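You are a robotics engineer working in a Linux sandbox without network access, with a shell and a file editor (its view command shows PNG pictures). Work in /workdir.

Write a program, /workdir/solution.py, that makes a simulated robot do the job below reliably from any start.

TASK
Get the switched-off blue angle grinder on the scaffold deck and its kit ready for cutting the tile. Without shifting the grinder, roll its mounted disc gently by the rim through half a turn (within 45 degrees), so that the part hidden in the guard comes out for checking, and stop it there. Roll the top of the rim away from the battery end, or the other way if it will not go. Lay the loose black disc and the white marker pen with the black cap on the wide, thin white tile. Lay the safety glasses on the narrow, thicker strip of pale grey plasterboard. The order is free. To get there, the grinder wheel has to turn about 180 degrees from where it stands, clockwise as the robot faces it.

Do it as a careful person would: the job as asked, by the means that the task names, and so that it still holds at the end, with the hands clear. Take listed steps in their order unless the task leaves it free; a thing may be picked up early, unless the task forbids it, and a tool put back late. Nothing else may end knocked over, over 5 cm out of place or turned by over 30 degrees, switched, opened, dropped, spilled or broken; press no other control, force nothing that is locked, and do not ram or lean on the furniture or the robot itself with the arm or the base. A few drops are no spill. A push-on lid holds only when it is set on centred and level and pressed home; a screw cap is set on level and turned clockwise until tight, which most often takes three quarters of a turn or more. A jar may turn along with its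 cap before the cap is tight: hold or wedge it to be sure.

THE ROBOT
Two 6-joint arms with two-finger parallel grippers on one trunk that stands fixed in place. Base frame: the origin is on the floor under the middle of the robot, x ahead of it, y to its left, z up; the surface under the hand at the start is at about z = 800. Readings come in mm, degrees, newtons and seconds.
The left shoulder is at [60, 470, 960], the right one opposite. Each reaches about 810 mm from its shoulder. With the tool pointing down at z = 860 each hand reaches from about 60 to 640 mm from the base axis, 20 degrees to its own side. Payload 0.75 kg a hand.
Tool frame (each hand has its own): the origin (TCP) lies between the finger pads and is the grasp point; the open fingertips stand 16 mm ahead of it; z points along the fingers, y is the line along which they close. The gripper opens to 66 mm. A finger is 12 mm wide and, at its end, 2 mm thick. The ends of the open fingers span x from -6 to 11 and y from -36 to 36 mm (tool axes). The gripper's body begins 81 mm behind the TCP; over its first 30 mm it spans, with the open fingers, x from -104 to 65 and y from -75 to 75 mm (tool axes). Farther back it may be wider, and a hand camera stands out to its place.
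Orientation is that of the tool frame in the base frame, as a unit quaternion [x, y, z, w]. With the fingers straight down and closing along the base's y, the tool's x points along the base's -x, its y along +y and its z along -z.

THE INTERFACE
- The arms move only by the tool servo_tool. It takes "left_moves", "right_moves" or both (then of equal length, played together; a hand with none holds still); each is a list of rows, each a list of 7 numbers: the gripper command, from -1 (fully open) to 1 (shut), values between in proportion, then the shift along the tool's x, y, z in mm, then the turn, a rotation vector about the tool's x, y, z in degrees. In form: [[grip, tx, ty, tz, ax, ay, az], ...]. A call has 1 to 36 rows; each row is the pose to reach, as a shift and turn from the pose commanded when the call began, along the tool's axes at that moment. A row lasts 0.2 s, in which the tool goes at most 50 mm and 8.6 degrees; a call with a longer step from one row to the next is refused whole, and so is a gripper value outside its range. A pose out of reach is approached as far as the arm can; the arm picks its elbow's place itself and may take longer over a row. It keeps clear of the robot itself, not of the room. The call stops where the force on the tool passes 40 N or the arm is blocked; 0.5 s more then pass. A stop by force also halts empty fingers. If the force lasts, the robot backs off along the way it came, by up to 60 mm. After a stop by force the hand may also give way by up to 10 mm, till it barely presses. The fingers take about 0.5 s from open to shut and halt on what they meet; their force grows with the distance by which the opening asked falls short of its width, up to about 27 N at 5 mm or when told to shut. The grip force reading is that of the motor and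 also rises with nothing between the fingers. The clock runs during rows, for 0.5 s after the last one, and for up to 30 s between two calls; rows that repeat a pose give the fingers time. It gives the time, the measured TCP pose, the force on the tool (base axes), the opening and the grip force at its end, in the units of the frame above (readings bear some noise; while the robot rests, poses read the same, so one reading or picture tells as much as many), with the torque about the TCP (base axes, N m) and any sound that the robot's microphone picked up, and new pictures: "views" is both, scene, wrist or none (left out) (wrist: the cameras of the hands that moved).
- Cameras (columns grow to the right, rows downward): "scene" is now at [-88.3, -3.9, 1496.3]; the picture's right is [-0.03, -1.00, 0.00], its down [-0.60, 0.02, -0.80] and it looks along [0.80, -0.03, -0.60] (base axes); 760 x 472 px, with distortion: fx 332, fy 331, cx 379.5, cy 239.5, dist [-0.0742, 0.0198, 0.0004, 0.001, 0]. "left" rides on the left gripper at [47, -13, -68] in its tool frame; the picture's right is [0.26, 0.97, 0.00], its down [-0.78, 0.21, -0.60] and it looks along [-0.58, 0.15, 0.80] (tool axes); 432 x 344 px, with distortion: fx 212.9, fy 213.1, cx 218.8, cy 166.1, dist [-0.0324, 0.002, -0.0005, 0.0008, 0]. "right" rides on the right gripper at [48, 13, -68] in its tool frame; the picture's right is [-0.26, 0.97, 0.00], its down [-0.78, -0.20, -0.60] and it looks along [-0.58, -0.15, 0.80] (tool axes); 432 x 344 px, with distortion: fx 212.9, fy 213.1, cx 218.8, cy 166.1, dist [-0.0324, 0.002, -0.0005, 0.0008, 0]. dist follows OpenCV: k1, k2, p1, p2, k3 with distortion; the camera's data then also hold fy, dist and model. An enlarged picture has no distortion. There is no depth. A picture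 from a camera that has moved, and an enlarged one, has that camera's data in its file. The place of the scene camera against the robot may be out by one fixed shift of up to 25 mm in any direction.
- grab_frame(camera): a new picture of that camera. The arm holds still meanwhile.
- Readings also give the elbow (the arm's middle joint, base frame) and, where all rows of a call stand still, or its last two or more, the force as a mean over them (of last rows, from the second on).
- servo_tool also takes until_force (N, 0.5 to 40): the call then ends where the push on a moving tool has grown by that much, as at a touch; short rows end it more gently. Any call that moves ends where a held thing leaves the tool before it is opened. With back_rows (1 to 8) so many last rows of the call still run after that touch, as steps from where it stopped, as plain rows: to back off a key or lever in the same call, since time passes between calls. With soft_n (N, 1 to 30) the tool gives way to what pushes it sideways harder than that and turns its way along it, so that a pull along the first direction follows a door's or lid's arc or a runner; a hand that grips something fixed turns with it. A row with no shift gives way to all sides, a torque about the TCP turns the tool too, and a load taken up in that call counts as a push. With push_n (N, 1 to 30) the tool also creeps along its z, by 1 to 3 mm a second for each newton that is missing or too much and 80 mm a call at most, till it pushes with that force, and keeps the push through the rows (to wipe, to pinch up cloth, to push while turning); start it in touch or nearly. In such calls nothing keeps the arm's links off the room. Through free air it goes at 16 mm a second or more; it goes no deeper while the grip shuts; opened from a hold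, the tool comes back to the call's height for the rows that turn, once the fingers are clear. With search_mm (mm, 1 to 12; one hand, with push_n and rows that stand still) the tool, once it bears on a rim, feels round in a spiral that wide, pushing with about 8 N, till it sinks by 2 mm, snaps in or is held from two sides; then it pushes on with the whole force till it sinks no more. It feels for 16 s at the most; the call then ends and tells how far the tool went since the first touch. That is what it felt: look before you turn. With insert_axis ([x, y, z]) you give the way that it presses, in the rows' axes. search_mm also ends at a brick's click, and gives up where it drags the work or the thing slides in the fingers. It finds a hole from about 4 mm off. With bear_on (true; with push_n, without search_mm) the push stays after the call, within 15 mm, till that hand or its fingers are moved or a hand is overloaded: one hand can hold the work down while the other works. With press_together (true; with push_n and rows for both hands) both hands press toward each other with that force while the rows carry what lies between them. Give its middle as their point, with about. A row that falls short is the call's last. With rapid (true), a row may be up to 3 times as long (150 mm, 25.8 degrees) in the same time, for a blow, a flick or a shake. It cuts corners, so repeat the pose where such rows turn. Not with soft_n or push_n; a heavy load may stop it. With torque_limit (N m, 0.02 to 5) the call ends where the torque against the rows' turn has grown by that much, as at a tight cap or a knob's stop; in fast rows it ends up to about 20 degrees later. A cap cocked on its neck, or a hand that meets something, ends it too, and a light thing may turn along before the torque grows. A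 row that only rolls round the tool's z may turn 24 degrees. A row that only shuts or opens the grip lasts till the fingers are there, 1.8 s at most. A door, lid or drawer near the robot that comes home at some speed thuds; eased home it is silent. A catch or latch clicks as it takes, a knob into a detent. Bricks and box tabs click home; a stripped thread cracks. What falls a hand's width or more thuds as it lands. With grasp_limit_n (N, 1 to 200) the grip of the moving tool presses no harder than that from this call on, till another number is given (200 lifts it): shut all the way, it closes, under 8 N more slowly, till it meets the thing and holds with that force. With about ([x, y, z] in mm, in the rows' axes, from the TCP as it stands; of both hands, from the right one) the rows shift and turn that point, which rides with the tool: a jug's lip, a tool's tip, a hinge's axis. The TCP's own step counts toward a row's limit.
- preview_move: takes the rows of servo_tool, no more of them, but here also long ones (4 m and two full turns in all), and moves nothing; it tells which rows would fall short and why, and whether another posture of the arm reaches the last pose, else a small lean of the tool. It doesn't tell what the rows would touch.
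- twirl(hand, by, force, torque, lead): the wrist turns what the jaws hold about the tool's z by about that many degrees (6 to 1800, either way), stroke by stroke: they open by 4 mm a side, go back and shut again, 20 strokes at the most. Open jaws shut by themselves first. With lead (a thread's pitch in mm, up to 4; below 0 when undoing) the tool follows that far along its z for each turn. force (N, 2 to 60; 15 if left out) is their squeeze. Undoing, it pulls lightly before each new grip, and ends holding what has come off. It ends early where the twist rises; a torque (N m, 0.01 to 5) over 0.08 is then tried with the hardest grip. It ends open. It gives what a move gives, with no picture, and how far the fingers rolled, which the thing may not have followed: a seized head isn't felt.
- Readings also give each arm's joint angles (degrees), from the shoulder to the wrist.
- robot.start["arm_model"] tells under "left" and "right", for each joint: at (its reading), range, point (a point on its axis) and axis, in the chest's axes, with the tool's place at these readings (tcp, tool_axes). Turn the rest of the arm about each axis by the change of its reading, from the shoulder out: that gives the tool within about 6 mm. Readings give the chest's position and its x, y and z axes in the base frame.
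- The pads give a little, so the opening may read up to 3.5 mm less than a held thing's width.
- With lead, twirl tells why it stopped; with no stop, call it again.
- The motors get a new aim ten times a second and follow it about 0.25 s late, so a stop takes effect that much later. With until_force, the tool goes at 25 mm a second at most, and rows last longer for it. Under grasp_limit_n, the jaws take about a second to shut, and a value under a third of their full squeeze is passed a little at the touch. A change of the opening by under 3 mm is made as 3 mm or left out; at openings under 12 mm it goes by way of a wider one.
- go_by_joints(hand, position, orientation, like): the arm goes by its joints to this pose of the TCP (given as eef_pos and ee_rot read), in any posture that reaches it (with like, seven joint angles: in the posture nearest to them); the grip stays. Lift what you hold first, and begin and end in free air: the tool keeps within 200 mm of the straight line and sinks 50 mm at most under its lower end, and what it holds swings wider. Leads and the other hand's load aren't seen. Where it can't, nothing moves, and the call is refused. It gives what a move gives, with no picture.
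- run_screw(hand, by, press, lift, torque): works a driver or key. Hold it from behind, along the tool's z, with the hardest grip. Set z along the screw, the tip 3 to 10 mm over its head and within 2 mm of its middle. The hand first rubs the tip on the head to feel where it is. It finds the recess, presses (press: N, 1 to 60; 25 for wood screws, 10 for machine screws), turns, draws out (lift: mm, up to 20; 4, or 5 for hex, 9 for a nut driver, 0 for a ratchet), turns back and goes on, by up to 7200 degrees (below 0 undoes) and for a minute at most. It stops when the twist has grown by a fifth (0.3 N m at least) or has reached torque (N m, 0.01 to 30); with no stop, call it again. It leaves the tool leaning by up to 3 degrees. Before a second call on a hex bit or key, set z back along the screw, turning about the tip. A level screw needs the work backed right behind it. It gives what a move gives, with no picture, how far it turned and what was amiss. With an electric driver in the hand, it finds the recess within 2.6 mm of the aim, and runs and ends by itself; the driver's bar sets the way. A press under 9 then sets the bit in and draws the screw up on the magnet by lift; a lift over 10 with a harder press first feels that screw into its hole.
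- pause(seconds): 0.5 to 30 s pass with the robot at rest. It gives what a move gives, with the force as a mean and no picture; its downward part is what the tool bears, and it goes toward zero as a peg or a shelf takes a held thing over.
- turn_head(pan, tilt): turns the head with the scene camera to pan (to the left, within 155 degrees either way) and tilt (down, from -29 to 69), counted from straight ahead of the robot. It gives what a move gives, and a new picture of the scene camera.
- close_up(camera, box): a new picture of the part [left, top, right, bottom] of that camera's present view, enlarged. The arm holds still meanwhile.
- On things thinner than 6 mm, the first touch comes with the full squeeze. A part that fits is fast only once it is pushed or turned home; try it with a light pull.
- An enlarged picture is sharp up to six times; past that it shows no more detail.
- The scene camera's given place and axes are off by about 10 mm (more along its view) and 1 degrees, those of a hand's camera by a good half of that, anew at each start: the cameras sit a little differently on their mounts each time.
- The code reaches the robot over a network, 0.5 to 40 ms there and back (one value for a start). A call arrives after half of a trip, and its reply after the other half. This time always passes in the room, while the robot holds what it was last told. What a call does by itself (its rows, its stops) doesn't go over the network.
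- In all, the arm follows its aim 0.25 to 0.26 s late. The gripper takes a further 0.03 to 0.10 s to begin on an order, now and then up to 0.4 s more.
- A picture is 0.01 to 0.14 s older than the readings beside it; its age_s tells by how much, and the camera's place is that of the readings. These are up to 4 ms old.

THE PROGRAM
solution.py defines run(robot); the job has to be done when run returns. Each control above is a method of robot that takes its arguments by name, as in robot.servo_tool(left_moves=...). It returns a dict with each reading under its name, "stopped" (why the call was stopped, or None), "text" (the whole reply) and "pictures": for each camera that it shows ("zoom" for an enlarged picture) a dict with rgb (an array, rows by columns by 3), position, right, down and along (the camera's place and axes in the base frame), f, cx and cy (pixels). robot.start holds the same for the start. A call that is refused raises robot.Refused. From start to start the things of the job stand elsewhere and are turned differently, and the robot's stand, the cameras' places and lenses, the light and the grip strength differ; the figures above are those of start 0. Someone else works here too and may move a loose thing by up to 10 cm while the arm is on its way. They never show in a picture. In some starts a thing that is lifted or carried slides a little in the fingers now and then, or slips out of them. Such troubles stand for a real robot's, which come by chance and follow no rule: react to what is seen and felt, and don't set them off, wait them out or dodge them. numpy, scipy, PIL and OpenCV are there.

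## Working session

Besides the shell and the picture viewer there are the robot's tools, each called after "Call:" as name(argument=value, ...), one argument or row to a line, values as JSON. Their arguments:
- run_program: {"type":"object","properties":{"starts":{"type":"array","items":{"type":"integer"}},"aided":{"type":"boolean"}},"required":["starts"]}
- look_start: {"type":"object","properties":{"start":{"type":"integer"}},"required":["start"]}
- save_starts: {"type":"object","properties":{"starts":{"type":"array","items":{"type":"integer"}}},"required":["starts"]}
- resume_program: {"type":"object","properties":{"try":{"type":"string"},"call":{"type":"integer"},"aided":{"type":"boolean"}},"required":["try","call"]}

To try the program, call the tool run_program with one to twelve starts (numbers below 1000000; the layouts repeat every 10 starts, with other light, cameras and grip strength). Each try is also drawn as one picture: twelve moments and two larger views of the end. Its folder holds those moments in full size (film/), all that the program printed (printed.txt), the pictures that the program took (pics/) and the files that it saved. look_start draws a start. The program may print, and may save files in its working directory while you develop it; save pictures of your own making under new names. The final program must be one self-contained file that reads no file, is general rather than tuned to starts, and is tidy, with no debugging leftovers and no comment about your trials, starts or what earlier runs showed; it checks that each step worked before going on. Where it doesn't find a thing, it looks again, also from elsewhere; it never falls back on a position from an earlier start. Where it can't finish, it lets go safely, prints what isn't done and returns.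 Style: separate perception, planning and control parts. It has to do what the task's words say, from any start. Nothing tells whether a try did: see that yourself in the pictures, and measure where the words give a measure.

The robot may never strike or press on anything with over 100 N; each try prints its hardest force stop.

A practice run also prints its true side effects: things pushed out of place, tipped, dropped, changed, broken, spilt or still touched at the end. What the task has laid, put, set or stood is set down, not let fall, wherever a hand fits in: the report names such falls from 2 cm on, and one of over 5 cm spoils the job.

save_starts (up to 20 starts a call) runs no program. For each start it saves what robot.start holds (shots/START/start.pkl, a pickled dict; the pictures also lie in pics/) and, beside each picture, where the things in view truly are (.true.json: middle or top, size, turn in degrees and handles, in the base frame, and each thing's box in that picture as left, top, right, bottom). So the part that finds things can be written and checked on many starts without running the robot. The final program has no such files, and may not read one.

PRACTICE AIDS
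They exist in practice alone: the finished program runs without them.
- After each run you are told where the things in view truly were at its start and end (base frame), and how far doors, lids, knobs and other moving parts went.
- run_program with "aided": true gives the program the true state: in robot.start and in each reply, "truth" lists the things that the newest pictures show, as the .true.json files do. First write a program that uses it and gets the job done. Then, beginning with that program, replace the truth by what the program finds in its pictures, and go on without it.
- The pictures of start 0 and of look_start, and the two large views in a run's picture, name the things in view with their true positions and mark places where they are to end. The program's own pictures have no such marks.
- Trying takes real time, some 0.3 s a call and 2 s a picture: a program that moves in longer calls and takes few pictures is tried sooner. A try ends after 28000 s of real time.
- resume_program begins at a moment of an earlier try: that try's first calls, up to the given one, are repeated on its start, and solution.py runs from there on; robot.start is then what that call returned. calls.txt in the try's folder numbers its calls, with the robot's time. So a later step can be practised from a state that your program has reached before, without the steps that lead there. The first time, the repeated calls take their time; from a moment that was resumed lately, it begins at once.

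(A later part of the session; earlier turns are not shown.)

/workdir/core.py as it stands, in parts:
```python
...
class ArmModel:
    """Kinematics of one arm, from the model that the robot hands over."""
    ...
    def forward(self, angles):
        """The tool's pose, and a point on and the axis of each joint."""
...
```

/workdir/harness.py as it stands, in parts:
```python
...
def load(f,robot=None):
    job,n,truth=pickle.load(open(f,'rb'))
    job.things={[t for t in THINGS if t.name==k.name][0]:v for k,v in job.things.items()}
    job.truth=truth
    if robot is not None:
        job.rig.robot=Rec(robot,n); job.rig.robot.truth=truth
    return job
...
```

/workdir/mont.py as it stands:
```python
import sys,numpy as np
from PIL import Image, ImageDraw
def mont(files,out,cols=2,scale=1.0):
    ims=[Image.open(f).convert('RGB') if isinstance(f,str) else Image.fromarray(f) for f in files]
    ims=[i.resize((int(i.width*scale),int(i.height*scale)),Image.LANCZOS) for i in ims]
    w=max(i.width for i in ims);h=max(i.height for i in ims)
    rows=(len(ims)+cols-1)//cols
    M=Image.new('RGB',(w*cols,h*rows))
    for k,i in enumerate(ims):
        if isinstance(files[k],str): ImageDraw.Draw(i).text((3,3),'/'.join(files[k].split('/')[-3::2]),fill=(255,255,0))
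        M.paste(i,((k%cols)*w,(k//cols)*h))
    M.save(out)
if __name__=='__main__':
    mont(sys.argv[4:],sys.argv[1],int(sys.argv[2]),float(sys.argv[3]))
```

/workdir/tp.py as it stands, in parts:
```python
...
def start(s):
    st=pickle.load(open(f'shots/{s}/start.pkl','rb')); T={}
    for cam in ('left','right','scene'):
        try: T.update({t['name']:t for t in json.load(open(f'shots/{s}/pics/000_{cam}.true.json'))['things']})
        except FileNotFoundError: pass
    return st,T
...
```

```bash
cd /workdir && cat runs/011_start8/log.txt | cut -c1-200; ls runs/011_start8/pics | tail -30
```

```text
===== loose disc right 2.1597966767445165
 #44 r n17 tip [ 572.7 -318.5  886.2] err [ 3.7 -2.4 16. ] [-0.6 -1.4  0.2] F [3. 1. 6.] w 66.0 0.0 slack 90 
 #45 r n4 tip [ 571.7 -315.9  854.9] err [ 0.2 -0.4 -0.5] [-0.3  0.1 -0.2] F [-0. -1.  6.] w 66.0 0.0 slack 92 
   fit ['loose disc'] ['r'] [ 571.4 -280.9  800.1] -1 -> [ 568.9 -279.6  800.7] -0.3 sup 1.00 n53
 #47 r n2 tip [ 572.6 -313.6  840. ] err [ 0.5 -0.2  0.7] [ 0.1  0.2 -0.3] F [ 3. -0.  6.] w 66.0 0.0 slack 94 
   fit ['loose disc'] ['r'] [ 568.9 -279.6  800.7] 0 -> [ 568.8 -279.5  801. ] -0.3 sup 0.98 n51
 #49 r n4 tip [ 573.5 -312.3  822. ] err [-4.8 -0.6 -4.1] [0.1 0.6 0.4] F [-17.  -6.   2.] w 62.0 0.0 slack 94 
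 #50 r n2 tip [ 579.2 -311.8  820.6] err [ 0.9 -0.1  0.4] [-0.  -0.1 -0.1] F [-12.  -4.   3.] w 62.0 0.0 slack 91 
 #51 r n2 tip [ 582.1 -310.6  817.6] err [3.8 1.1 3.4] [ 0.3 -0.9 -0.1] F [2. 0. 6.] w 62.0 0.1 slack 92 
 #52 r n3 tip [ 571.9 -314.1  820.1] err [ -6.4  -2.4 -22. ] [-0.9  2.3 -0.2] F [-4. -2. -6.] w 62.0 0.1 slack 89 
 #53 r n3 tip [ 578.8 -311.4  823.3] err [ 0.5  0.3 -2.9] [-0.2  0.3  0.1] F [22.  7. -5.] w 62.0 0.0 slack 89 
 #54 r n1 tip [ 578.5 -311.5  820.1] err [ 0.2  0.2 -0.1] [-0.  -0.1  0.1] F [22.  7. -6.] w 62.0 0.1 slack 92 
 #55 r n2 tip [ 579.3 -310.8  819.6] err [1.  0.9 5.5] [ 0.2 -0.5  0. ] F [13.  3. -3.] w 62.0 0.1 slack 93 
 #56 r n4 tip [ 580.9 -310.3  818.4] err [ 2.6  1.4 11.3] [ 0.4 -1.2  0.1] F [-0. -1.  1.] w 62.0 0.1 slack 94 
 #57 r n5 tip [ 579.5 -311.3  807.2] err [1.2 0.4 7. ] [ 0.  -0.5  0. ] F [-6. -3.  4.] w 62.0 0.0 slack 94 
 #58 r n3 tip [ 580.1 -311.9  808. ]  F [-18.  -6.   3.] w 46.2 26.2 slack 94 
-- carry
 #61 r n2 tip [ 573.1 -313.1  814.6] err [ -7.   -1.3 -27.6] [-0.8  2.7  0.3] F [-1. -0.  1.] w 0.0 19.8 slack 89 stopped in row 2 (right hand): the held thing left the tool; the commanded pose is now
SETBACK the right arm was stopped: stopped in row 2 (right hand): the held thing left the tool; the commanded pose is now the measured one
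 #64 r n3 tip [ 573.  -313.2  814.5]  F [8. 3. 1.] w 62.0 0.1 slack 89 
 #65 r n6 tip [ 561.6 -316.8  851.4] err [ -4.3  -1.9 -17.6] [-0.6  1.8  0. ] F [ 2. -0. -9.] w 62.0 0.1 slack 88 
 #66 r n17 tip [ 295.4 -541.1 1068.3] err [-0.6 -1.1  4.3] [ 1.3 -2.1  0.3] F [13. -3.  6.] w 62.0 0.1 slack 200 
tile [411.6  93.1 800.8] 5.3 true [413.0, 95.0, 803.0] 6.0 d [-1.4 -1.9]
plasterboard strip [679.  175.5 801.1] 57.8 true [673.0, 178.0, 810.0] -122.0 d [ 6.  -2.5]
grinder [ 480.4 -148.6  800. ] -30.2 true [485.0, -148.0, 851.0] None d [-4.6 -0.6]
loose disc [ 568.8 -279.5  801. ] -0.3 true [572.0, -279.0, 803.0] 33.0 d [-3.2 -0.5]
marker pen [593.7 -19.4 800. ] 20.4 true [593.0, -16.0, 809.0] 21.0 d [ 0.7 -3.4]
safety glasses [385.6 300.5 800. ] 15.8 true [386.0, 303.0, 813.0] 107.0 d [-0.4 -2.5]
===== marker pen right 2.554021604469314
 #68 r n12 tip [ 423.5 -265.4  998.2] err [-5.5 -2.8  2.8] [-0.8  0.  -0.3] F [-10.  -8.  -3.] w 66.0 0.0 slack 170 
 #69 r n12 tip [544.5 -32.3 870.1] err [6.2 2.6 5.4] [ 0.  -0.5 -0.1] F [2. 3. 6.] w 66.0 0.1 slack 33 
 #70 r n2 tip [545.2 -32.4 851.6] err [-0.5  0.9 -0.1] [ 0.1 -0.5  0.1] F [-2.  0.  5.] w 66.0 0.1 slack 36 
   fit ['marker pen'] ['r'] [593.7 -19.4 800. ] 20 -> [591.4 -19.1 800.8] 20.6 sup 0.84 n92
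 #72 r n2 tip [550.3 -32.7 833.5] err [-1.6 -1.4 -4.3] [-0.3  0.5 -0. ] F [-19. -20.   0.] w 66.0 0.1 slack 32 
   fit ['marker pen'] ['r'] [591.4 -19.1 800.8] 21 -> [590.9 -19.  801.4] 20.5 sup 0.82 n92
 #74 r n6 tip [570.3 -26.5 829.8] err [0.1 0.6 0.1] [0.  0.4 0.2] F [1. 1. 4.] w 36.0 0.1 slack 15 
 #75 r n2 tip [571.3 -27.9 823.3] err [ 1.1 -0.8 -0.3] [-0.1  0.  -0.2] F [6. 7. 4.] w 36.0 0.0 slack 16 
 #76 r n2 tip [571.8 -27.9 821.1] err [ 1.6 -0.7  3.4] [-0.  -0.2 -0.3] F [-5. -6.  5.] w 36.0 0.0 slack 17 
 #77 r n3 tip [569.7 -27.8 806.8] err [-0.5 -0.6 -3.9] [ 0.2 -0.2  0.1] F [1. 0. 3.] w 36.0 0.1 slack 20 
 #78 r n1 tip [570.2 -27.  805.8] err [0.  0.2 2.1] [ 0.  -0.1 -0.1] F [-20. -22.   3.] w 36.0 0.1 slack 19 
 #79 r n3 tip [569.9 -26.5 805.3]  F [-20. -22.   4.] w 16.5 25.9 slack 18 
-- carry
 #82 r n2 tip [566.7 -29.4 815.9] err [ -3.1  -2.9 -24.8] [-1.4  1.4  0.1] F [ 1.  1. -6.] w 16.5 26.2 slack 15 
 #83 r n5 tip [540.4  -6.2 836.7] err [-0.4 -2.6 -6.8] [-0.6  0.4 -0.5] F [15. 16. -4.] w 16.5 26.0 slack 20 
 #84 r n5 tip [486.8  22.9 846.5] err [ 1.  -0.2  1.1] [-0.2 -0.4  0. ] F [20. 24. -4.] w 16.2 26.2 slack 41 
 #85 r n5 tip [433.1  54.7 844.6] err [-0.3  0.5  0.9] [-0.  -0.3  0.1] F [18. 23. -4.] w 16.2 25.8 slack 56 
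 #86 r n4 tip [402.7  72.  842. ] err [ 0.6 -0.9  0.8] [-0.  -0.1 -0.1] F [16. 23. -5.] w 16.2 26.1 slack 64 
-- set
 #89 r n4 tip [402.9  75.4 843.3] err [ 0.8  2.5 15.2] [ 0.9 -0.6  0.4] F [ 4.  5. -1.] w 16.2 25.3 slack 64 
 #90 r n6 tip [404.   76.9 837.2] err [ 1.9  3.9 15.1] [ 1.5 -0.9 -0.1] F [-3. -4.  4.] w 16.2 25.7 slack 65 
 #91 r n6 tip [400.3  72.  812.3] err [-1.8 -1.  -3.9] [-0.4  0.3  0.1] F [-12. -18.   2.] w 16.2 26.7 slack 66 
 #92 r n1 tip [402.   74.2 812.8] err [-0.1  1.2  3.6] [ 0.3 -0.1  0.2] F [1. 1. 5.] w 16.2 25.7 slack 66 
 #93 r n3 tip [402.6  74.4 811.9]  F [-6. -9.  3.] w 36.3 0.1 slack 66 
 #94 r n7 tip [388.2  47.6 833.9] err [ -2.3  -1.6 -25.3] [-1.7  1.2  0. ] F [12. 18. -7.] w 36.3 0.2 slack 87 
 #96 r n13 tip [ 348.8 -204.4  996.6] err [0.6 0.2 7.4] [ 1.3 -0.3  0.1] F [12. 10.  1.] w 36.3 0.0 slack 189 
 #97 r n13 tip [ 291.1 -542.4 1063.2] err [-4.9 -2.4 -0.8] [ 1.5 -0.4 -0.1] F [-4.  2. -8.] w 36.3 0.0 slack 202 
tile [411.6  93.1 800.8] 5.3 true [412.0, 93.0, 803.0] 6.0 d [-0.4  0.1]
plasterboard strip [679.  175.5 801.1] 57.8 true [673.0, 178.0, 810.0] -122.0 d [ 6.  -2.5]
grinder [ 480.4 -148.6  800. ] -30.2 true [485.0, -148.0, 851.0] None d [-4.6 -0.6]
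loose disc [ 568.8 -279.5  801. ] -0.3 true [572.0, -279.0, 803.0] 33.0 d [-3.2 -0.5]
marker pen [410.7  94.7 808.6] 65.6 true [414.0, 94.0, 816.0] 66.0 d [-3.3  0.7]
safety glasses [385.6 300.5 800. ] 15.8 true [386.0, 303.0, 813.0] 107.0 d [-0.4 -2.5]
===== safety glasses left 0.1880282530347311
 #99 l n11 tip [ 332.3  409.5 1004.5] err [-0.6  0.5  4.3] [-0.1 -0.4  0. ] F [-0.  1.  6.] w 66.0 0.0 slack 279 
 #100 l n11 tip [368.3 303.8 869.2] err [2.2 0.6 0.3] [-0.1  0.2  0.3] F [ 2. -2.  6.] w 66.0 0.1 slack 309 
 #101 l n2 tip [373.7 305.9 856.8] err [-1.4 -0.8 -0.7] [ 0.6 -0.1 -0.3] F [-1. -2.  6.] w 66.0 0.1 slack 311 
   fit ['safety glasses'] ['l'] [385.6 300.5 800. ] 16 -> [383.9 301.1 799.5] 15.9 sup 0.77 n65
 #103 l n2 tip [382.9 311.5 843.5] err [-0.6  0.1 -0.4] [ 0.2  0.2 -0.4] F [-1. -1.  6.] w 66.0 0.1 slack 311 
   fit ['safety glasses'] ['l'] [383.9 301.1 799.5] 16 -> [383.8 300.9 799.6] 17.4 sup 0.82 n60
 #105 l n4 tip [389.8 317.5 830.9] err [-1.6  2.7 -2.4] [0.  0.1 0. ] F [-8.  7.  4.] w 24.4 0.1 slack 309 
 #106 l n2 tip [394.6 316.8 828.9] err [-0.3  0.4  0.2] [-0.   0.2  0.3] F [-9.  6.  6.] w 24.4 0.1 slack 304 
 #107 l n2 tip [398.2 317.8 823.9] err [-0.3 -0.1 -0.2] [0.1 0.4 0.3] F [-8.  7.  4.] w 24.4 0.0 slack 302 
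 #108 l n2 tip [404.2 318.  819.1] err [ 1.6 -1.7  0.3] [ 0.  -0.7 -0.1] F [-6.  3.  6.] w 24.4 0.1 slack 302 
 #109 l n2 tip [406.2 320.5 815.9] err [ 0.7 -0.5  1. ] [-0.4 -0.2 -0. ] F [-5.  1.  5.] w 24.4 0.1 slack 302 
 #110 l n3 tip [405.6 321.7 814.3]  F [-6.  2.  5.] w 5.0 13.1 slack 302 
-- carry
 #113 l n2 tip [402.3 324.3 841.1] err [ -3.3   2.6 -11.6] [ 1.1  1.2 -0.3] F [  0.   2. -10.] w 5.0 13.5 slack 299 
 #114 l n5 tip [438.9 304.4 865.5] err [ 0.6 -1.3 12.2] [-0.9 -1.3  0. ] F [-10.   7.   2.] w 5.0 13.6 slack 272 
 #115 l n5 tip [491.6 279.1 853.2] err [-1.3 -0.  -0.2] [0.1 0.3 0.2] F [-12.   7.   3.] w 5.0 13.2 slack 226 
 #116 l n5 tip [547.3 252.  853.1] err [-0.2 -0.4 -1.1] [ 0.1  0.2 -0.3] F [-13.   7.   3.] w 5.0 12.7 slack 178 
 #117 l n5 tip [602.4 224.9 853.8] err [ 0.4 -0.6 -0.7] [-0.   0.1  0.2] F [-16.   8.   0.] w 5.0 13.7 slack 129 
 #118 l n5 tip [656.4 196.6 853.6] err [-0.1 -2.  -0.4] [-0.3  0.  -0.4] F [-20.   8.   1.] w 5.0 13.3 slack 79 
 #119 l n5 tip [701.3 176.9 852.5] err [ 1.3 -0.1 -1. ] [0.  0.3 0.1] F [-24.  11.   0.] w 5.0 13.3 slack 36 
-- set
 #122 l n2 tip [702.9 176.7 851.8] err [ 2.9 -0.3  6. ] [-0.2 -0.3  0.2] F [ 4. -2.  5.] w 5.0 13.4 slack 37 
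 #123 l n4 tip [700.4 178.1 838.8] err [ 0.4  1.1 -1. ] [-0.1 -0.3  0.3] F [ 1. -1.  4.] w 5.0 14.0 slack 41 
 #124 l n2 tip [698.8 178.7 831.2] err [-1.2  1.7 -2.6] [ 0.5  0.3 -0.2] F [-13.   6.   4.] w 5.0 12.9 slack 40 
 #125 l n2 tip [700.3 176.9 830.4] err [ 0.3 -0.   3.6] [-0.   0.1 -0.1] F [-23.  11.   5.] w 5.0 13.3 slack 39 
 #126 l n3 tip [700.4 176.9 827.2]  F [-7.  4.  4.] w 23.8 0.0 slack 40 
 #127 l n7 tip [665.  192.3 843.2] err [ -3.8  -0.9 -25.9] [ 0.8  1.8 -0.2] F [ 22. -12.  -4.] w 23.8 0.1 slack 71 
 #129 l n16 tip [ 494.7  355.2 1007.8] err [0.5 1.  6.4] [-0.9 -1.3 -0.4] F [16. -3.  2.] w 23.8 0.0 slack 157 
 #130 l n15 tip [ 293.7  540.9 1066.3] err [-2.3  0.9  2.3] [-1.2 -0.4  0.1] F [10.  2.  4.] w 23.8 0.1 slack 199 
tile [411.6  93.1 800.8] 5.3 true [412.0, 93.0, 803.0] 6.0 d [-0.4  0.1]
plasterboard strip [679.  175.5 801.1] 57.8 true [661.0, 184.0, 810.0] -122.0 d [18.  -8.5]
grinder [ 480.4 -148.6  800. ] -30.2 true [485.0, -148.0, 851.0] None d [-4.6 -0.6]
loose disc [ 568.8 -279.5  801. ] -0.3 true [572.0, -279.0, 803.0] 33.0 d [-3.2 -0.5]
marker pen [410.7  94.7 808.6] 65.6 true [414.0, 94.0, 816.0] 66.0 d [-3.3  0.7]
safety glasses [670.9 181.  814.2] -32.2 true [656.0, 191.0, 829.0] 55.0 d [ 14.9 -10. ]
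089_right.json
089_right.png
097_zoom.json
097_zoom.png
098_right.json
098_right.png
105_right.json
105_right.png
106_zoom.json
106_zoom.png
114_right.json
114_right.png
118_zoom.json
118_zoom.png
123_left.json
123_left.png
125_left.json
125_left.png
133_zoom.json
133_zoom.png
134_left.json
134_left.png
143_left.json
143_left.png
144_zoom.json
144_zoom.png
151_left.json
151_left.png
155_zoom.json
155_zoom.png
```

```bash
cd /workdir && head -c 600 runs/011_start8/calls.txt; echo; cat > t18.py <<'EOF'
from tp import *
np.set_printoptions(precision=2)
D=pickle.load(open('runs/009_start5/data.pkl','rb')); st,T=start(5); m=ArmModel(st,'right')
prev=None
for d in D[:80]:
    tool,pts,ax=m.forward(d['q'])
    tau=(np.cross(ax,(tool.place-pts)/1000)@np.array(d['F'])+ax@np.array(d['T']))
    dq=d['q']-prev['q'] if prev else d['q']*0; dc=d['qc']-prev['qc'] if prev else dq
    f=lambda a,n=2:' '.join('%5.*f'%(n,x) for x in a)
    print('%-5s'%d['tag'],'dc',f(dc[[0,1,2,4]]),'| dq',f(dq[[0,1,2,4]],1),'| lag',f((d['qc']-d['q'])),'| tau',f(tau[[0,1,2,4]],1)); prev=d
EOF
OMP_NUM_THREADS=1 python3 t18.py
```

```text
1 1.2 s turn_head
2 5.0 s servo_tool
3 8.9 s servo_tool
4 9.0 s close_up
5 9.0 s close_up
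6 9.1 s close_up
7 13.8 s servo_tool
8 13.8 s grab_frame
9 17.2 s servo_tool
10 17.2 s grab_frame
11 20.7 s servo_tool
12 20.8 s grab_frame
13 24.5 s servo_tool
14 24.5 s grab_frame
15 29.2 s servo_tool
16 29.2 s grab_frame
17 33.6 s servo_tool
18 33.6 s grab_frame
19 38.1 s servo_tool
20 38.2 s grab_frame
21 42.0 s servo_tool
22 42.0 s grab_frame
23 46.1 s servo_tool
24 48.8 s servo_tool
25 48.9 s grab_frame
26 52.4 s servo_tool
27 52.4 s grab_frame
28 55.9 s servo_tool
29 55.9 s grab_frame
30 59.6 s ser
go    dc  0.00  0.00  0.00  0.00 | dq   0.0   0.0   0.0   0.0 | lag -0.26  0.55 -0.56 -0.70  0.36 -0.30 | tau  -0.0   2.1   6.1   4.1
z-2   dc -0.00  0.07  0.27 -0.34 | dq  -0.1   0.1  -0.2   0.0 | lag -0.16  0.52 -0.09 -0.80  0.02 -0.10 | tau   0.3  -1.2  -0.1   0.8
z-2   dc -0.00  0.07  0.27 -0.33 | dq  -0.1   0.0   0.0  -0.2 | lag -0.06  0.59  0.17 -0.80 -0.11 -0.00 | tau   0.2  -2.6  -2.4  -0.6
z-2   dc  0.00  0.07  0.26 -0.33 | dq   0.0   0.1   0.3  -0.5 | lag -0.06  0.56  0.13 -0.80  0.06 -0.00 | tau   0.1  -2.6  -2.1  -0.3
z-2   dc  0.00  0.07  0.26 -0.33 | dq   0.0   0.0   0.5  -0.4 | lag -0.06  0.63 -0.11 -0.80  0.12  0.10 | tau   0.8  -2.7  -2.4  -0.5
z-2   dc  0.00  0.08  0.25 -0.33 | dq  -0.1   0.0   0.4  -0.5 | lag  0.04  0.71 -0.26 -0.80  0.30  0.10 | tau   0.5  -2.3  -2.1  -0.5
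z-2   dc  0.00  0.08  0.25 -0.33 | dq   0.0   0.0   0.2  -0.2 | lag  0.04  0.79 -0.21 -0.80  0.17  0.10 | tau   0.1  -3.0  -2.2  -0.3
z-2   dc  0.00  0.08  0.25 -0.33 | dq   0.0   0.1   0.3  -0.4 | lag  0.04  0.77 -0.26 -0.80  0.24  0.10 | tau  -0.1  -2.8  -2.2  -0.3
z-2   dc  0.00  0.08  0.24 -0.32 | dq   0.0   0.0   0.5  -0.4 | lag  0.04  0.85 -0.52 -0.80  0.32  0.10 | tau   0.6  -3.0  -2.7  -0.7
z-2   dc  0.00  0.09  0.24 -0.32 | dq   0.0   0.0   0.2  -0.3 | lag  0.04  0.94 -0.48 -0.80  0.29  0.10 | tau   0.5  -2.8  -2.3  -0.3
z-2   dc  0.00  0.09  0.23 -0.32 | dq   0.0   0.0   0.2  -0.3 | lag  0.04  1.03 -0.45 -0.80  0.27  0.10 | tau  -0.1  -2.7  -2.1  -0.2
z2    dc  0.00 -0.09 -0.23  0.32 | dq   0.0   0.1   0.0   0.0 | lag  0.04  0.84 -0.68 -0.80  0.59  0.10 | tau  -0.4  -0.3   1.8   1.5
z2    dc -0.00 -0.09 -0.24  0.32 | dq   0.0   0.0  -0.1   0.4 | lag  0.04  0.75 -0.82 -0.80  0.52  0.10 | tau   0.2   2.3   6.2   4.0
z2    dc -0.00 -0.08 -0.24  0.32 | dq   0.0   0.0  -0.2   0.3 | lag  0.04  0.67 -0.86 -0.80  0.54  0.10 | tau   0.5   2.1   5.9   3.9
z2    dc -0.00 -0.08 -0.25  0.33 | dq  -0.1   0.0  -0.2   0.4 | lag  0.14  0.59 -0.91 -0.80  0.47  0.20 | tau   0.1   2.4   5.6   3.5
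z2    dc -0.00 -0.08 -0.25  0.33 | dq   0.0   0.1  -0.2   0.3 | lag  0.14  0.41 -0.96 -0.80  0.50  0.20 | tau   0.3   2.2   5.0   3.1
z2    dc -0.00 -0.08 -0.25  0.33 | dq   0.0   0.0  -0.2   0.4 | lag  0.14  0.33 -1.01 -0.80  0.42  0.20 | tau   0.1   2.5   5.0   2.9
z2    dc -0.00 -0.07 -0.26  0.33 | dq   0.0   0.0  -0.1   0.2 | lag  0.14  0.26 -1.17 -0.80  0.56  0.20 | tau   0.2   2.7   5.0   2.8
z2    dc -0.00 -0.07 -0.26  0.33 | dq   0.0   0.0   0.0   0.2 | lag  0.14  0.19 -1.43 -0.80  0.69  0.20 | tau   0.8   2.9   4.8   2.6
z2    dc -0.00 -0.07 -0.27  0.33 | dq   0.0   0.0  -0.1   0.3 | lag  0.14  0.12 -1.59 -0.80  0.72  0.20 | tau   0.0   3.0   4.4   2.1
z2    dc -0.00 -0.07 -0.27  0.34 | dq   0.0   0.0  -0.4   0.3 | lag  0.14  0.05 -1.46 -0.80  0.76  0.20 | tau   0.4   2.5   4.3   2.3
z2    dc -0.00 -0.06 -0.27  0.34 | dq   0.0  -0.1  -0.4   0.5 | lag  0.14  0.09 -1.34 -0.80  0.60  0.20 | tau   0.6   3.1   4.6   2.3
z2    dc -0.00 -0.06 -0.28  0.34 | dq   0.0   0.0  -0.8   0.4 | lag  0.14  0.03 -0.81 -0.80  0.54  0.20 | tau   0.1   2.2   3.9   2.2
z-2   dc -0.00  0.06  0.28 -0.34 | dq  -0.1   0.0   0.0   0.0 | lag  0.24  0.09 -0.54 -0.80  0.20  0.20 | tau  -0.3   0.7   1.7   1.2
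z-2   dc  0.00  0.06  0.27 -0.34 | dq   0.0   0.0   0.0  -0.3 | lag  0.24  0.15 -0.26 -0.80  0.16  0.20 | tau   0.4  -1.8  -2.1  -0.7
z-2   dc  0.00  0.07  0.27 -0.34 | dq   0.0   0.1   0.0  -0.1 | lag  0.24  0.12  0.01 -0.80 -0.08  0.20 | tau   0.1  -0.5   1.2   1.5
z-2   dc  0.00  0.07  0.27 -0.33 | dq   0.0   0.0   0.0  -0.3 | lag  0.24  0.19  0.27 -0.80 -0.11  0.20 | tau  -0.1  -2.4  -2.5  -0.8
z-2   dc  0.00  0.07  0.26 -0.33 | dq   0.0   0.0   0.7  -0.6 | lag  0.24  0.26 -0.17 -0.80  0.16  0.20 | tau   0.4  -2.3  -3.1  -1.4
z-2   dc  0.00  0.07  0.26 -0.33 | dq   0.0   0.0   0.5  -0.5 | lag  0.24  0.33 -0.41 -0.80  0.32  0.20 | tau   0.4  -2.4  -3.1  -1.3
z-2   dc  0.00  0.08  0.25 -0.33 | dq   0.0   0.0   0.1  -0.2 | lag  0.24  0.41 -0.26 -0.80  0.20  0.20 | tau   0.3  -2.2  -1.8  -0.3
z-2   dc  0.00  0.08  0.25 -0.33 | dq   0.0   0.0   0.3  -0.3 | lag  0.24  0.49 -0.31 -0.80  0.17  0.30 | tau   0.0  -2.7  -3.0  -1.1
z-2   dc  0.00  0.08  0.25 -0.33 | dq   0.0   0.0   0.4  -0.5 | lag  0.24  0.57 -0.46 -0.80  0.34  0.30 | tau  -0.1  -2.6  -3.0  -1.1
z-2   dc  0.00  0.08  0.24 -0.32 | dq   0.0   0.0   0.1  -0.1 | lag  0.24  0.65 -0.32 -0.80  0.12  0.30 | tau  -0.2  -1.8  -0.5   0.7
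r-1   dc -0.02 -0.23  0.40 -0.17 | dq   0.0   0.0   0.0  -0.2 | lag  0.22  0.43  0.08 -0.80  0.14  0.28 | tau  -0.1  -2.7  -2.8  -0.9
r-1   dc -0.02 -0.22  0.40 -0.17 | dq   0.0   0.1   0.5  -0.2 | lag  0.20  0.10 -0.03 -0.80  0.17  0.26 | tau   0.3  -2.4  -3.0  -1.2
r-1   dc -0.02 -0.22  0.39 -0.17 | dq   0.0   0.0   0.6  -0.3 | lag  0.19 -0.12 -0.24 -0.80  0.31  0.24 | tau  -0.3  -2.0  -3.3  -1.7
r-1   dc -0.02 -0.22  0.39 -0.17 | dq   0.0   0.0   0.2   0.0 | lag  0.17 -0.34 -0.05 -0.80  0.14  0.22 | tau  -0.1  -1.8  -3.7  -2.1
r-1   dc -0.02 -0.22  0.39 -0.17 | dq   0.0   0.0   0.4  -0.2 | lag  0.15 -0.57 -0.06 -0.80  0.17  0.21 | tau   0.3  -2.1  -4.3  -2.5
r1    dc  0.02  0.22 -0.39  0.17 | dq   0.0   0.0   0.0   0.0 | lag  0.17 -0.34 -0.45 -0.80  0.34  0.22 | tau   0.1   0.8   0.9   0.3
r1    dc  0.02  0.22 -0.39  0.17 | dq   0.0   0.0  -0.3   0.2 | lag  0.19 -0.12 -0.54 -0.80  0.31  0.24 | tau   0.5   2.0   4.4   2.6
r1    dc  0.02  0.22 -0.39  0.17 | dq   0.0   0.0  -0.2   0.1 | lag  0.20  0.10 -0.73 -0.80  0.37  0.26 | tau   0.2   2.5   5.0   2.9
r1    dc  0.02  0.22 -0.40  0.17 | dq   0.0   0.0  -0.1   0.0 | lag  0.22  0.33 -1.02 -0.80  0.54  0.28 | tau   0.0   2.8   5.5   3.2
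r1    dc  0.02  0.23 -0.40  0.17 | dq   0.0   0.0  -0.5   0.2 | lag  0.24  0.55 -0.92 -0.80  0.52  0.30 | tau  -0.3   2.6   6.1   3.8
r1    dc  0.02  0.23 -0.40  0.17 | dq   0.0   0.1  -0.6   0.3 | lag  0.26  0.68 -0.72 -0.80  0.39  0.31 | tau   0.2   2.5   6.4   4.1
r1    dc  0.02  0.23 -0.40  0.17 | dq   0.0   0.0   0.0   0.0 | lag  0.28  0.91 -1.12 -0.80  0.56  0.33 | tau   0.4   2.1   5.9   3.9
r1    dc  0.02  0.23 -0.41  0.18 | dq   0.0   0.1  -0.2   0.0 | lag  0.29  1.04 -1.33 -0.80  0.74  0.35 | tau   0.6   2.1   6.3   4.3
t-1   dc -0.11  0.04 -0.07  0.03 | dq   0.0   0.1   0.0   0.0 | lag  0.19  0.98 -1.40 -0.80  0.77  0.24 | tau  -0.6   2.1   5.8   3.9
t-1   dc -0.11  0.04 -0.07  0.03 | dq   0.0   0.2  -0.4   0.1 | lag  0.08  0.82 -1.07 -0.80  0.70  0.13 | tau   0.5   2.0   5.2   3.4
t-1   dc -0.11  0.04 -0.07  0.03 | dq  -0.2   0.1  -0.2   0.2 | lag  0.17  0.75 -0.94 -0.80  0.53  0.23 | tau   0.1   2.3   6.2   4.1
t-1   dc -0.11  0.04 -0.07  0.03 | dq  -0.1   0.0  -0.1   0.0 | lag  0.16  0.79 -0.91 -0.80  0.56  0.22 | tau  -0.0  -0.0   2.4   2.1
t-1   dc -0.11  0.04 -0.07  0.03 | dq   0.0   0.0   0.0   0.0 | lag  0.05  0.83 -0.98 -0.80  0.59  0.11 | tau   0.1   1.7   4.2   2.9
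t-1   dc -0.11  0.04 -0.07  0.03 | dq  -0.1   0.0   0.0   0.0 | lag  0.05  0.87 -1.05 -0.80  0.62  0.10 | tau   0.6   0.4   2.6   2.1
t1    dc  0.11 -0.04  0.07 -0.03 | dq   0.0   0.0   0.0   0.0 | lag  0.15  0.83 -0.98 -0.80  0.59  0.21 | tau   0.2   1.0   3.9   2.9
t1    dc  0.11 -0.04  0.07 -0.03 | dq   0.0   0.1   0.0   0.0 | lag  0.26  0.69 -0.91 -0.80  0.56  0.32 | tau  -0.3   0.7   3.6   2.6
t1    dc  0.11 -0.04  0.07 -0.03 | dq   0.1   0.0  -0.1   0.0 | lag  0.27  0.65 -0.74 -0.80  0.53  0.43 | tau  -0.2   2.3   5.3   3.3
t1    dc  0.11 -0.04  0.07 -0.03 | dq   0.0   0.0   0.0   0.1 | lag  0.38  0.62 -0.67 -0.80  0.40  0.53 | tau  -0.2   1.6   4.8   3.3
t1    dc  0.11 -0.04  0.07 -0.03 | dq   0.2   0.0   0.0   0.0 | lag  0.29  0.58 -0.60 -0.80  0.37  0.44 | tau  -0.3   1.8   5.9   4.0
t1    dc  0.11 -0.04  0.07 -0.03 | dq   0.2   0.0  -0.1   0.1 | lag  0.19  0.54 -0.43 -0.80  0.24  0.35 | tau  -0.2   2.4   5.7   3.7
t1    dc  0.11 -0.04  0.07 -0.03 | dq   0.0   0.0   0.0   0.0 | lag  0.30  0.50 -0.37 -0.80  0.21  0.46 | tau   0.4   0.1   2.2   1.9
t1    dc  0.11 -0.04  0.07 -0.03 | dq   0.1   0.0   0.0   0.0 | lag  0.31  0.46 -0.30 -0.80  0.18  0.47 | tau  -0.3   0.7   3.5   2.7
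up20  dc  0.00 -1.03 -3.99  5.01 | dq   0.0   0.0  -3.3   4.5 | lag  0.31 -0.56 -0.99 -0.80  0.69  0.47 | tau   0.3   3.4   4.3   2.0
dn20  dc -0.00  0.96  4.10 -5.06 | dq   0.0   0.0   3.5  -4.5 | lag  0.31  0.40 -0.39 -0.80  0.14  0.47 | tau  -0.4  -2.4  -3.3  -1.5
up5   dc -0.00 -0.89 -4.21  5.10 | dq   0.0   0.0  -3.9   4.8 | lag  0.31 -0.49 -0.70 -0.80  0.44  0.47 | tau   0.1   3.2   4.4   2.2
dn5   dc  0.00  0.95  4.11 -5.06 | dq   0.0   0.0   3.0  -4.4 | lag  0.31  0.46  0.41 -0.80 -0.22  0.47 | tau  -0.2  -2.5  -2.6  -0.8
up2   dc -0.00 -0.94 -4.13  5.07 | dq   0.0   0.0  -2.9   4.3 | lag  0.31 -0.48 -0.81 -0.80  0.55  0.47 | tau   0.4   2.6   4.1   2.2
dn2   dc  0.00  0.95  4.12 -5.06 | dq   0.0   0.0   3.3  -4.6 | lag  0.31  0.46  0.00 -0.80  0.08  0.47 | tau  -0.4  -2.4  -2.5  -0.8
go    dc 17.27 15.23 -20.23 -24.98 | dq  17.4  13.5 -17.1 -25.6 | lag  0.18  2.19 -3.13 -0.59  0.71  0.14 | tau   0.3   2.2   6.1   5.1
z-2   dc  0.00  0.07  0.26 -0.32 | dq   0.0   0.4  -0.4  -0.2 | lag  0.18  1.86 -2.47 -0.48  0.58  0.04 | tau  -0.2   2.4   6.2   5.1
z-2   dc -0.00  0.07  0.26 -0.32 | dq   0.0   0.6  -0.6   0.0 | lag  0.18  1.32 -1.62 -0.48  0.26  0.03 | tau  -0.4   2.3   6.2   5.1
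z-2   dc -0.00  0.07  0.25 -0.32 | dq   0.0   0.0   0.0  -0.4 | lag  0.18  1.39 -1.37 -0.47  0.34  0.02 | tau  -0.6  -0.5   2.0   2.3
z-2   dc -0.00  0.07  0.24 -0.32 | dq   0.0   0.3   0.0  -0.2 | lag  0.18  1.17 -1.12 -0.47  0.22  0.01 | tau  -0.3  -1.3   1.4   2.1
z-2   dc -0.00  0.08  0.24 -0.31 | dq   0.0   0.2   0.0   0.0 | lag  0.18  1.04 -0.89 -0.47 -0.09  0.01 | tau  -0.6   1.2   4.2   3.7
z-2   dc -0.00  0.08  0.23 -0.31 | dq   0.0   0.5  -0.2  -0.2 | lag  0.18  0.62 -0.45 -0.46 -0.20 -0.00 | tau   0.4   2.5   6.3   5.2
z-2   dc -0.00  0.08  0.23 -0.31 | dq   0.1   0.0   0.0  -0.2 | lag  0.08  0.71 -0.23 -0.46 -0.31 -0.01 | tau  -0.2  -0.7   1.6   2.1
z-2   dc -0.00  0.09  0.22 -0.31 | dq   0.0   0.0   0.0  -0.2 | lag  0.08  0.79 -0.01 -0.45 -0.42 -0.02 | tau  -0.1  -1.7   0.5   1.4
z-2   dc -0.00  0.09  0.21 -0.30 | dq   0.0   0.3   0.0  -0.2 | lag  0.08  0.58  0.20 -0.45 -0.52 -0.02 | tau  -0.5  -0.9   0.8   1.3
z-2   dc -0.00  0.09  0.21 -0.30 | dq   0.0   0.0   0.4  -0.6 | lag  0.08  0.67  0.01 -0.44 -0.22 -0.03 | tau  -0.6  -3.8  -3.3  -1.4
z2    dc -0.00 -0.09 -0.21  0.30 | dq   0.0   0.0   0.0   0.0 | lag  0.08  0.58 -0.19 -0.45  0.08 -0.02 | tau  -0.4  -1.0   0.2   0.6
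z2    dc  0.00 -0.09 -0.21  0.30 | dq   0.0   0.0  -0.1   0.4 | lag  0.08  0.49 -0.31 -0.45 -0.02 -0.12 | tau   0.1   3.3   6.6   4.8
z2    dc  0.00 -0.09 -0.22  0.31 | dq   0.0   0.0   0.0   0.1 | lag  0.08  0.41 -0.53 -0.46  0.19 -0.11 | tau  -0.3   0.6   2.2   1.7
```

```bash
cd /workdir && P=runs/011_start8/pics; ls $P | grep png | tr '\n' ' '; python3 mont.py tmp/m1.png 3 0.62 $P/097_zoom.png $P/106_zoom.png $P/118_zoom.png $P/133_zoom.png $P/144_zoom.png $P/155_zoom.png; python3 mont.py tmp/m2.png 3 1 $P/089_right.png $P/098_right.png $P/114_right.png $P/134_left.png $P/143_left.png $P/151_left.png
```

```text
054_zoom.png 058_right.png 060_right.png 073_zoom.png 074_right.png 076_right.png 077_zoom.png 082_zoom.png 087_right.png 089_right.png 097_zoom.png 098_right.png 105_right.png 106_zoom.png 114_right.png 118_zoom.png 123_left.png 125_left.png 133_zoom.png 134_left.png 143_left.png 144_zoom.png 151_left.png 155_zoom.png 
```

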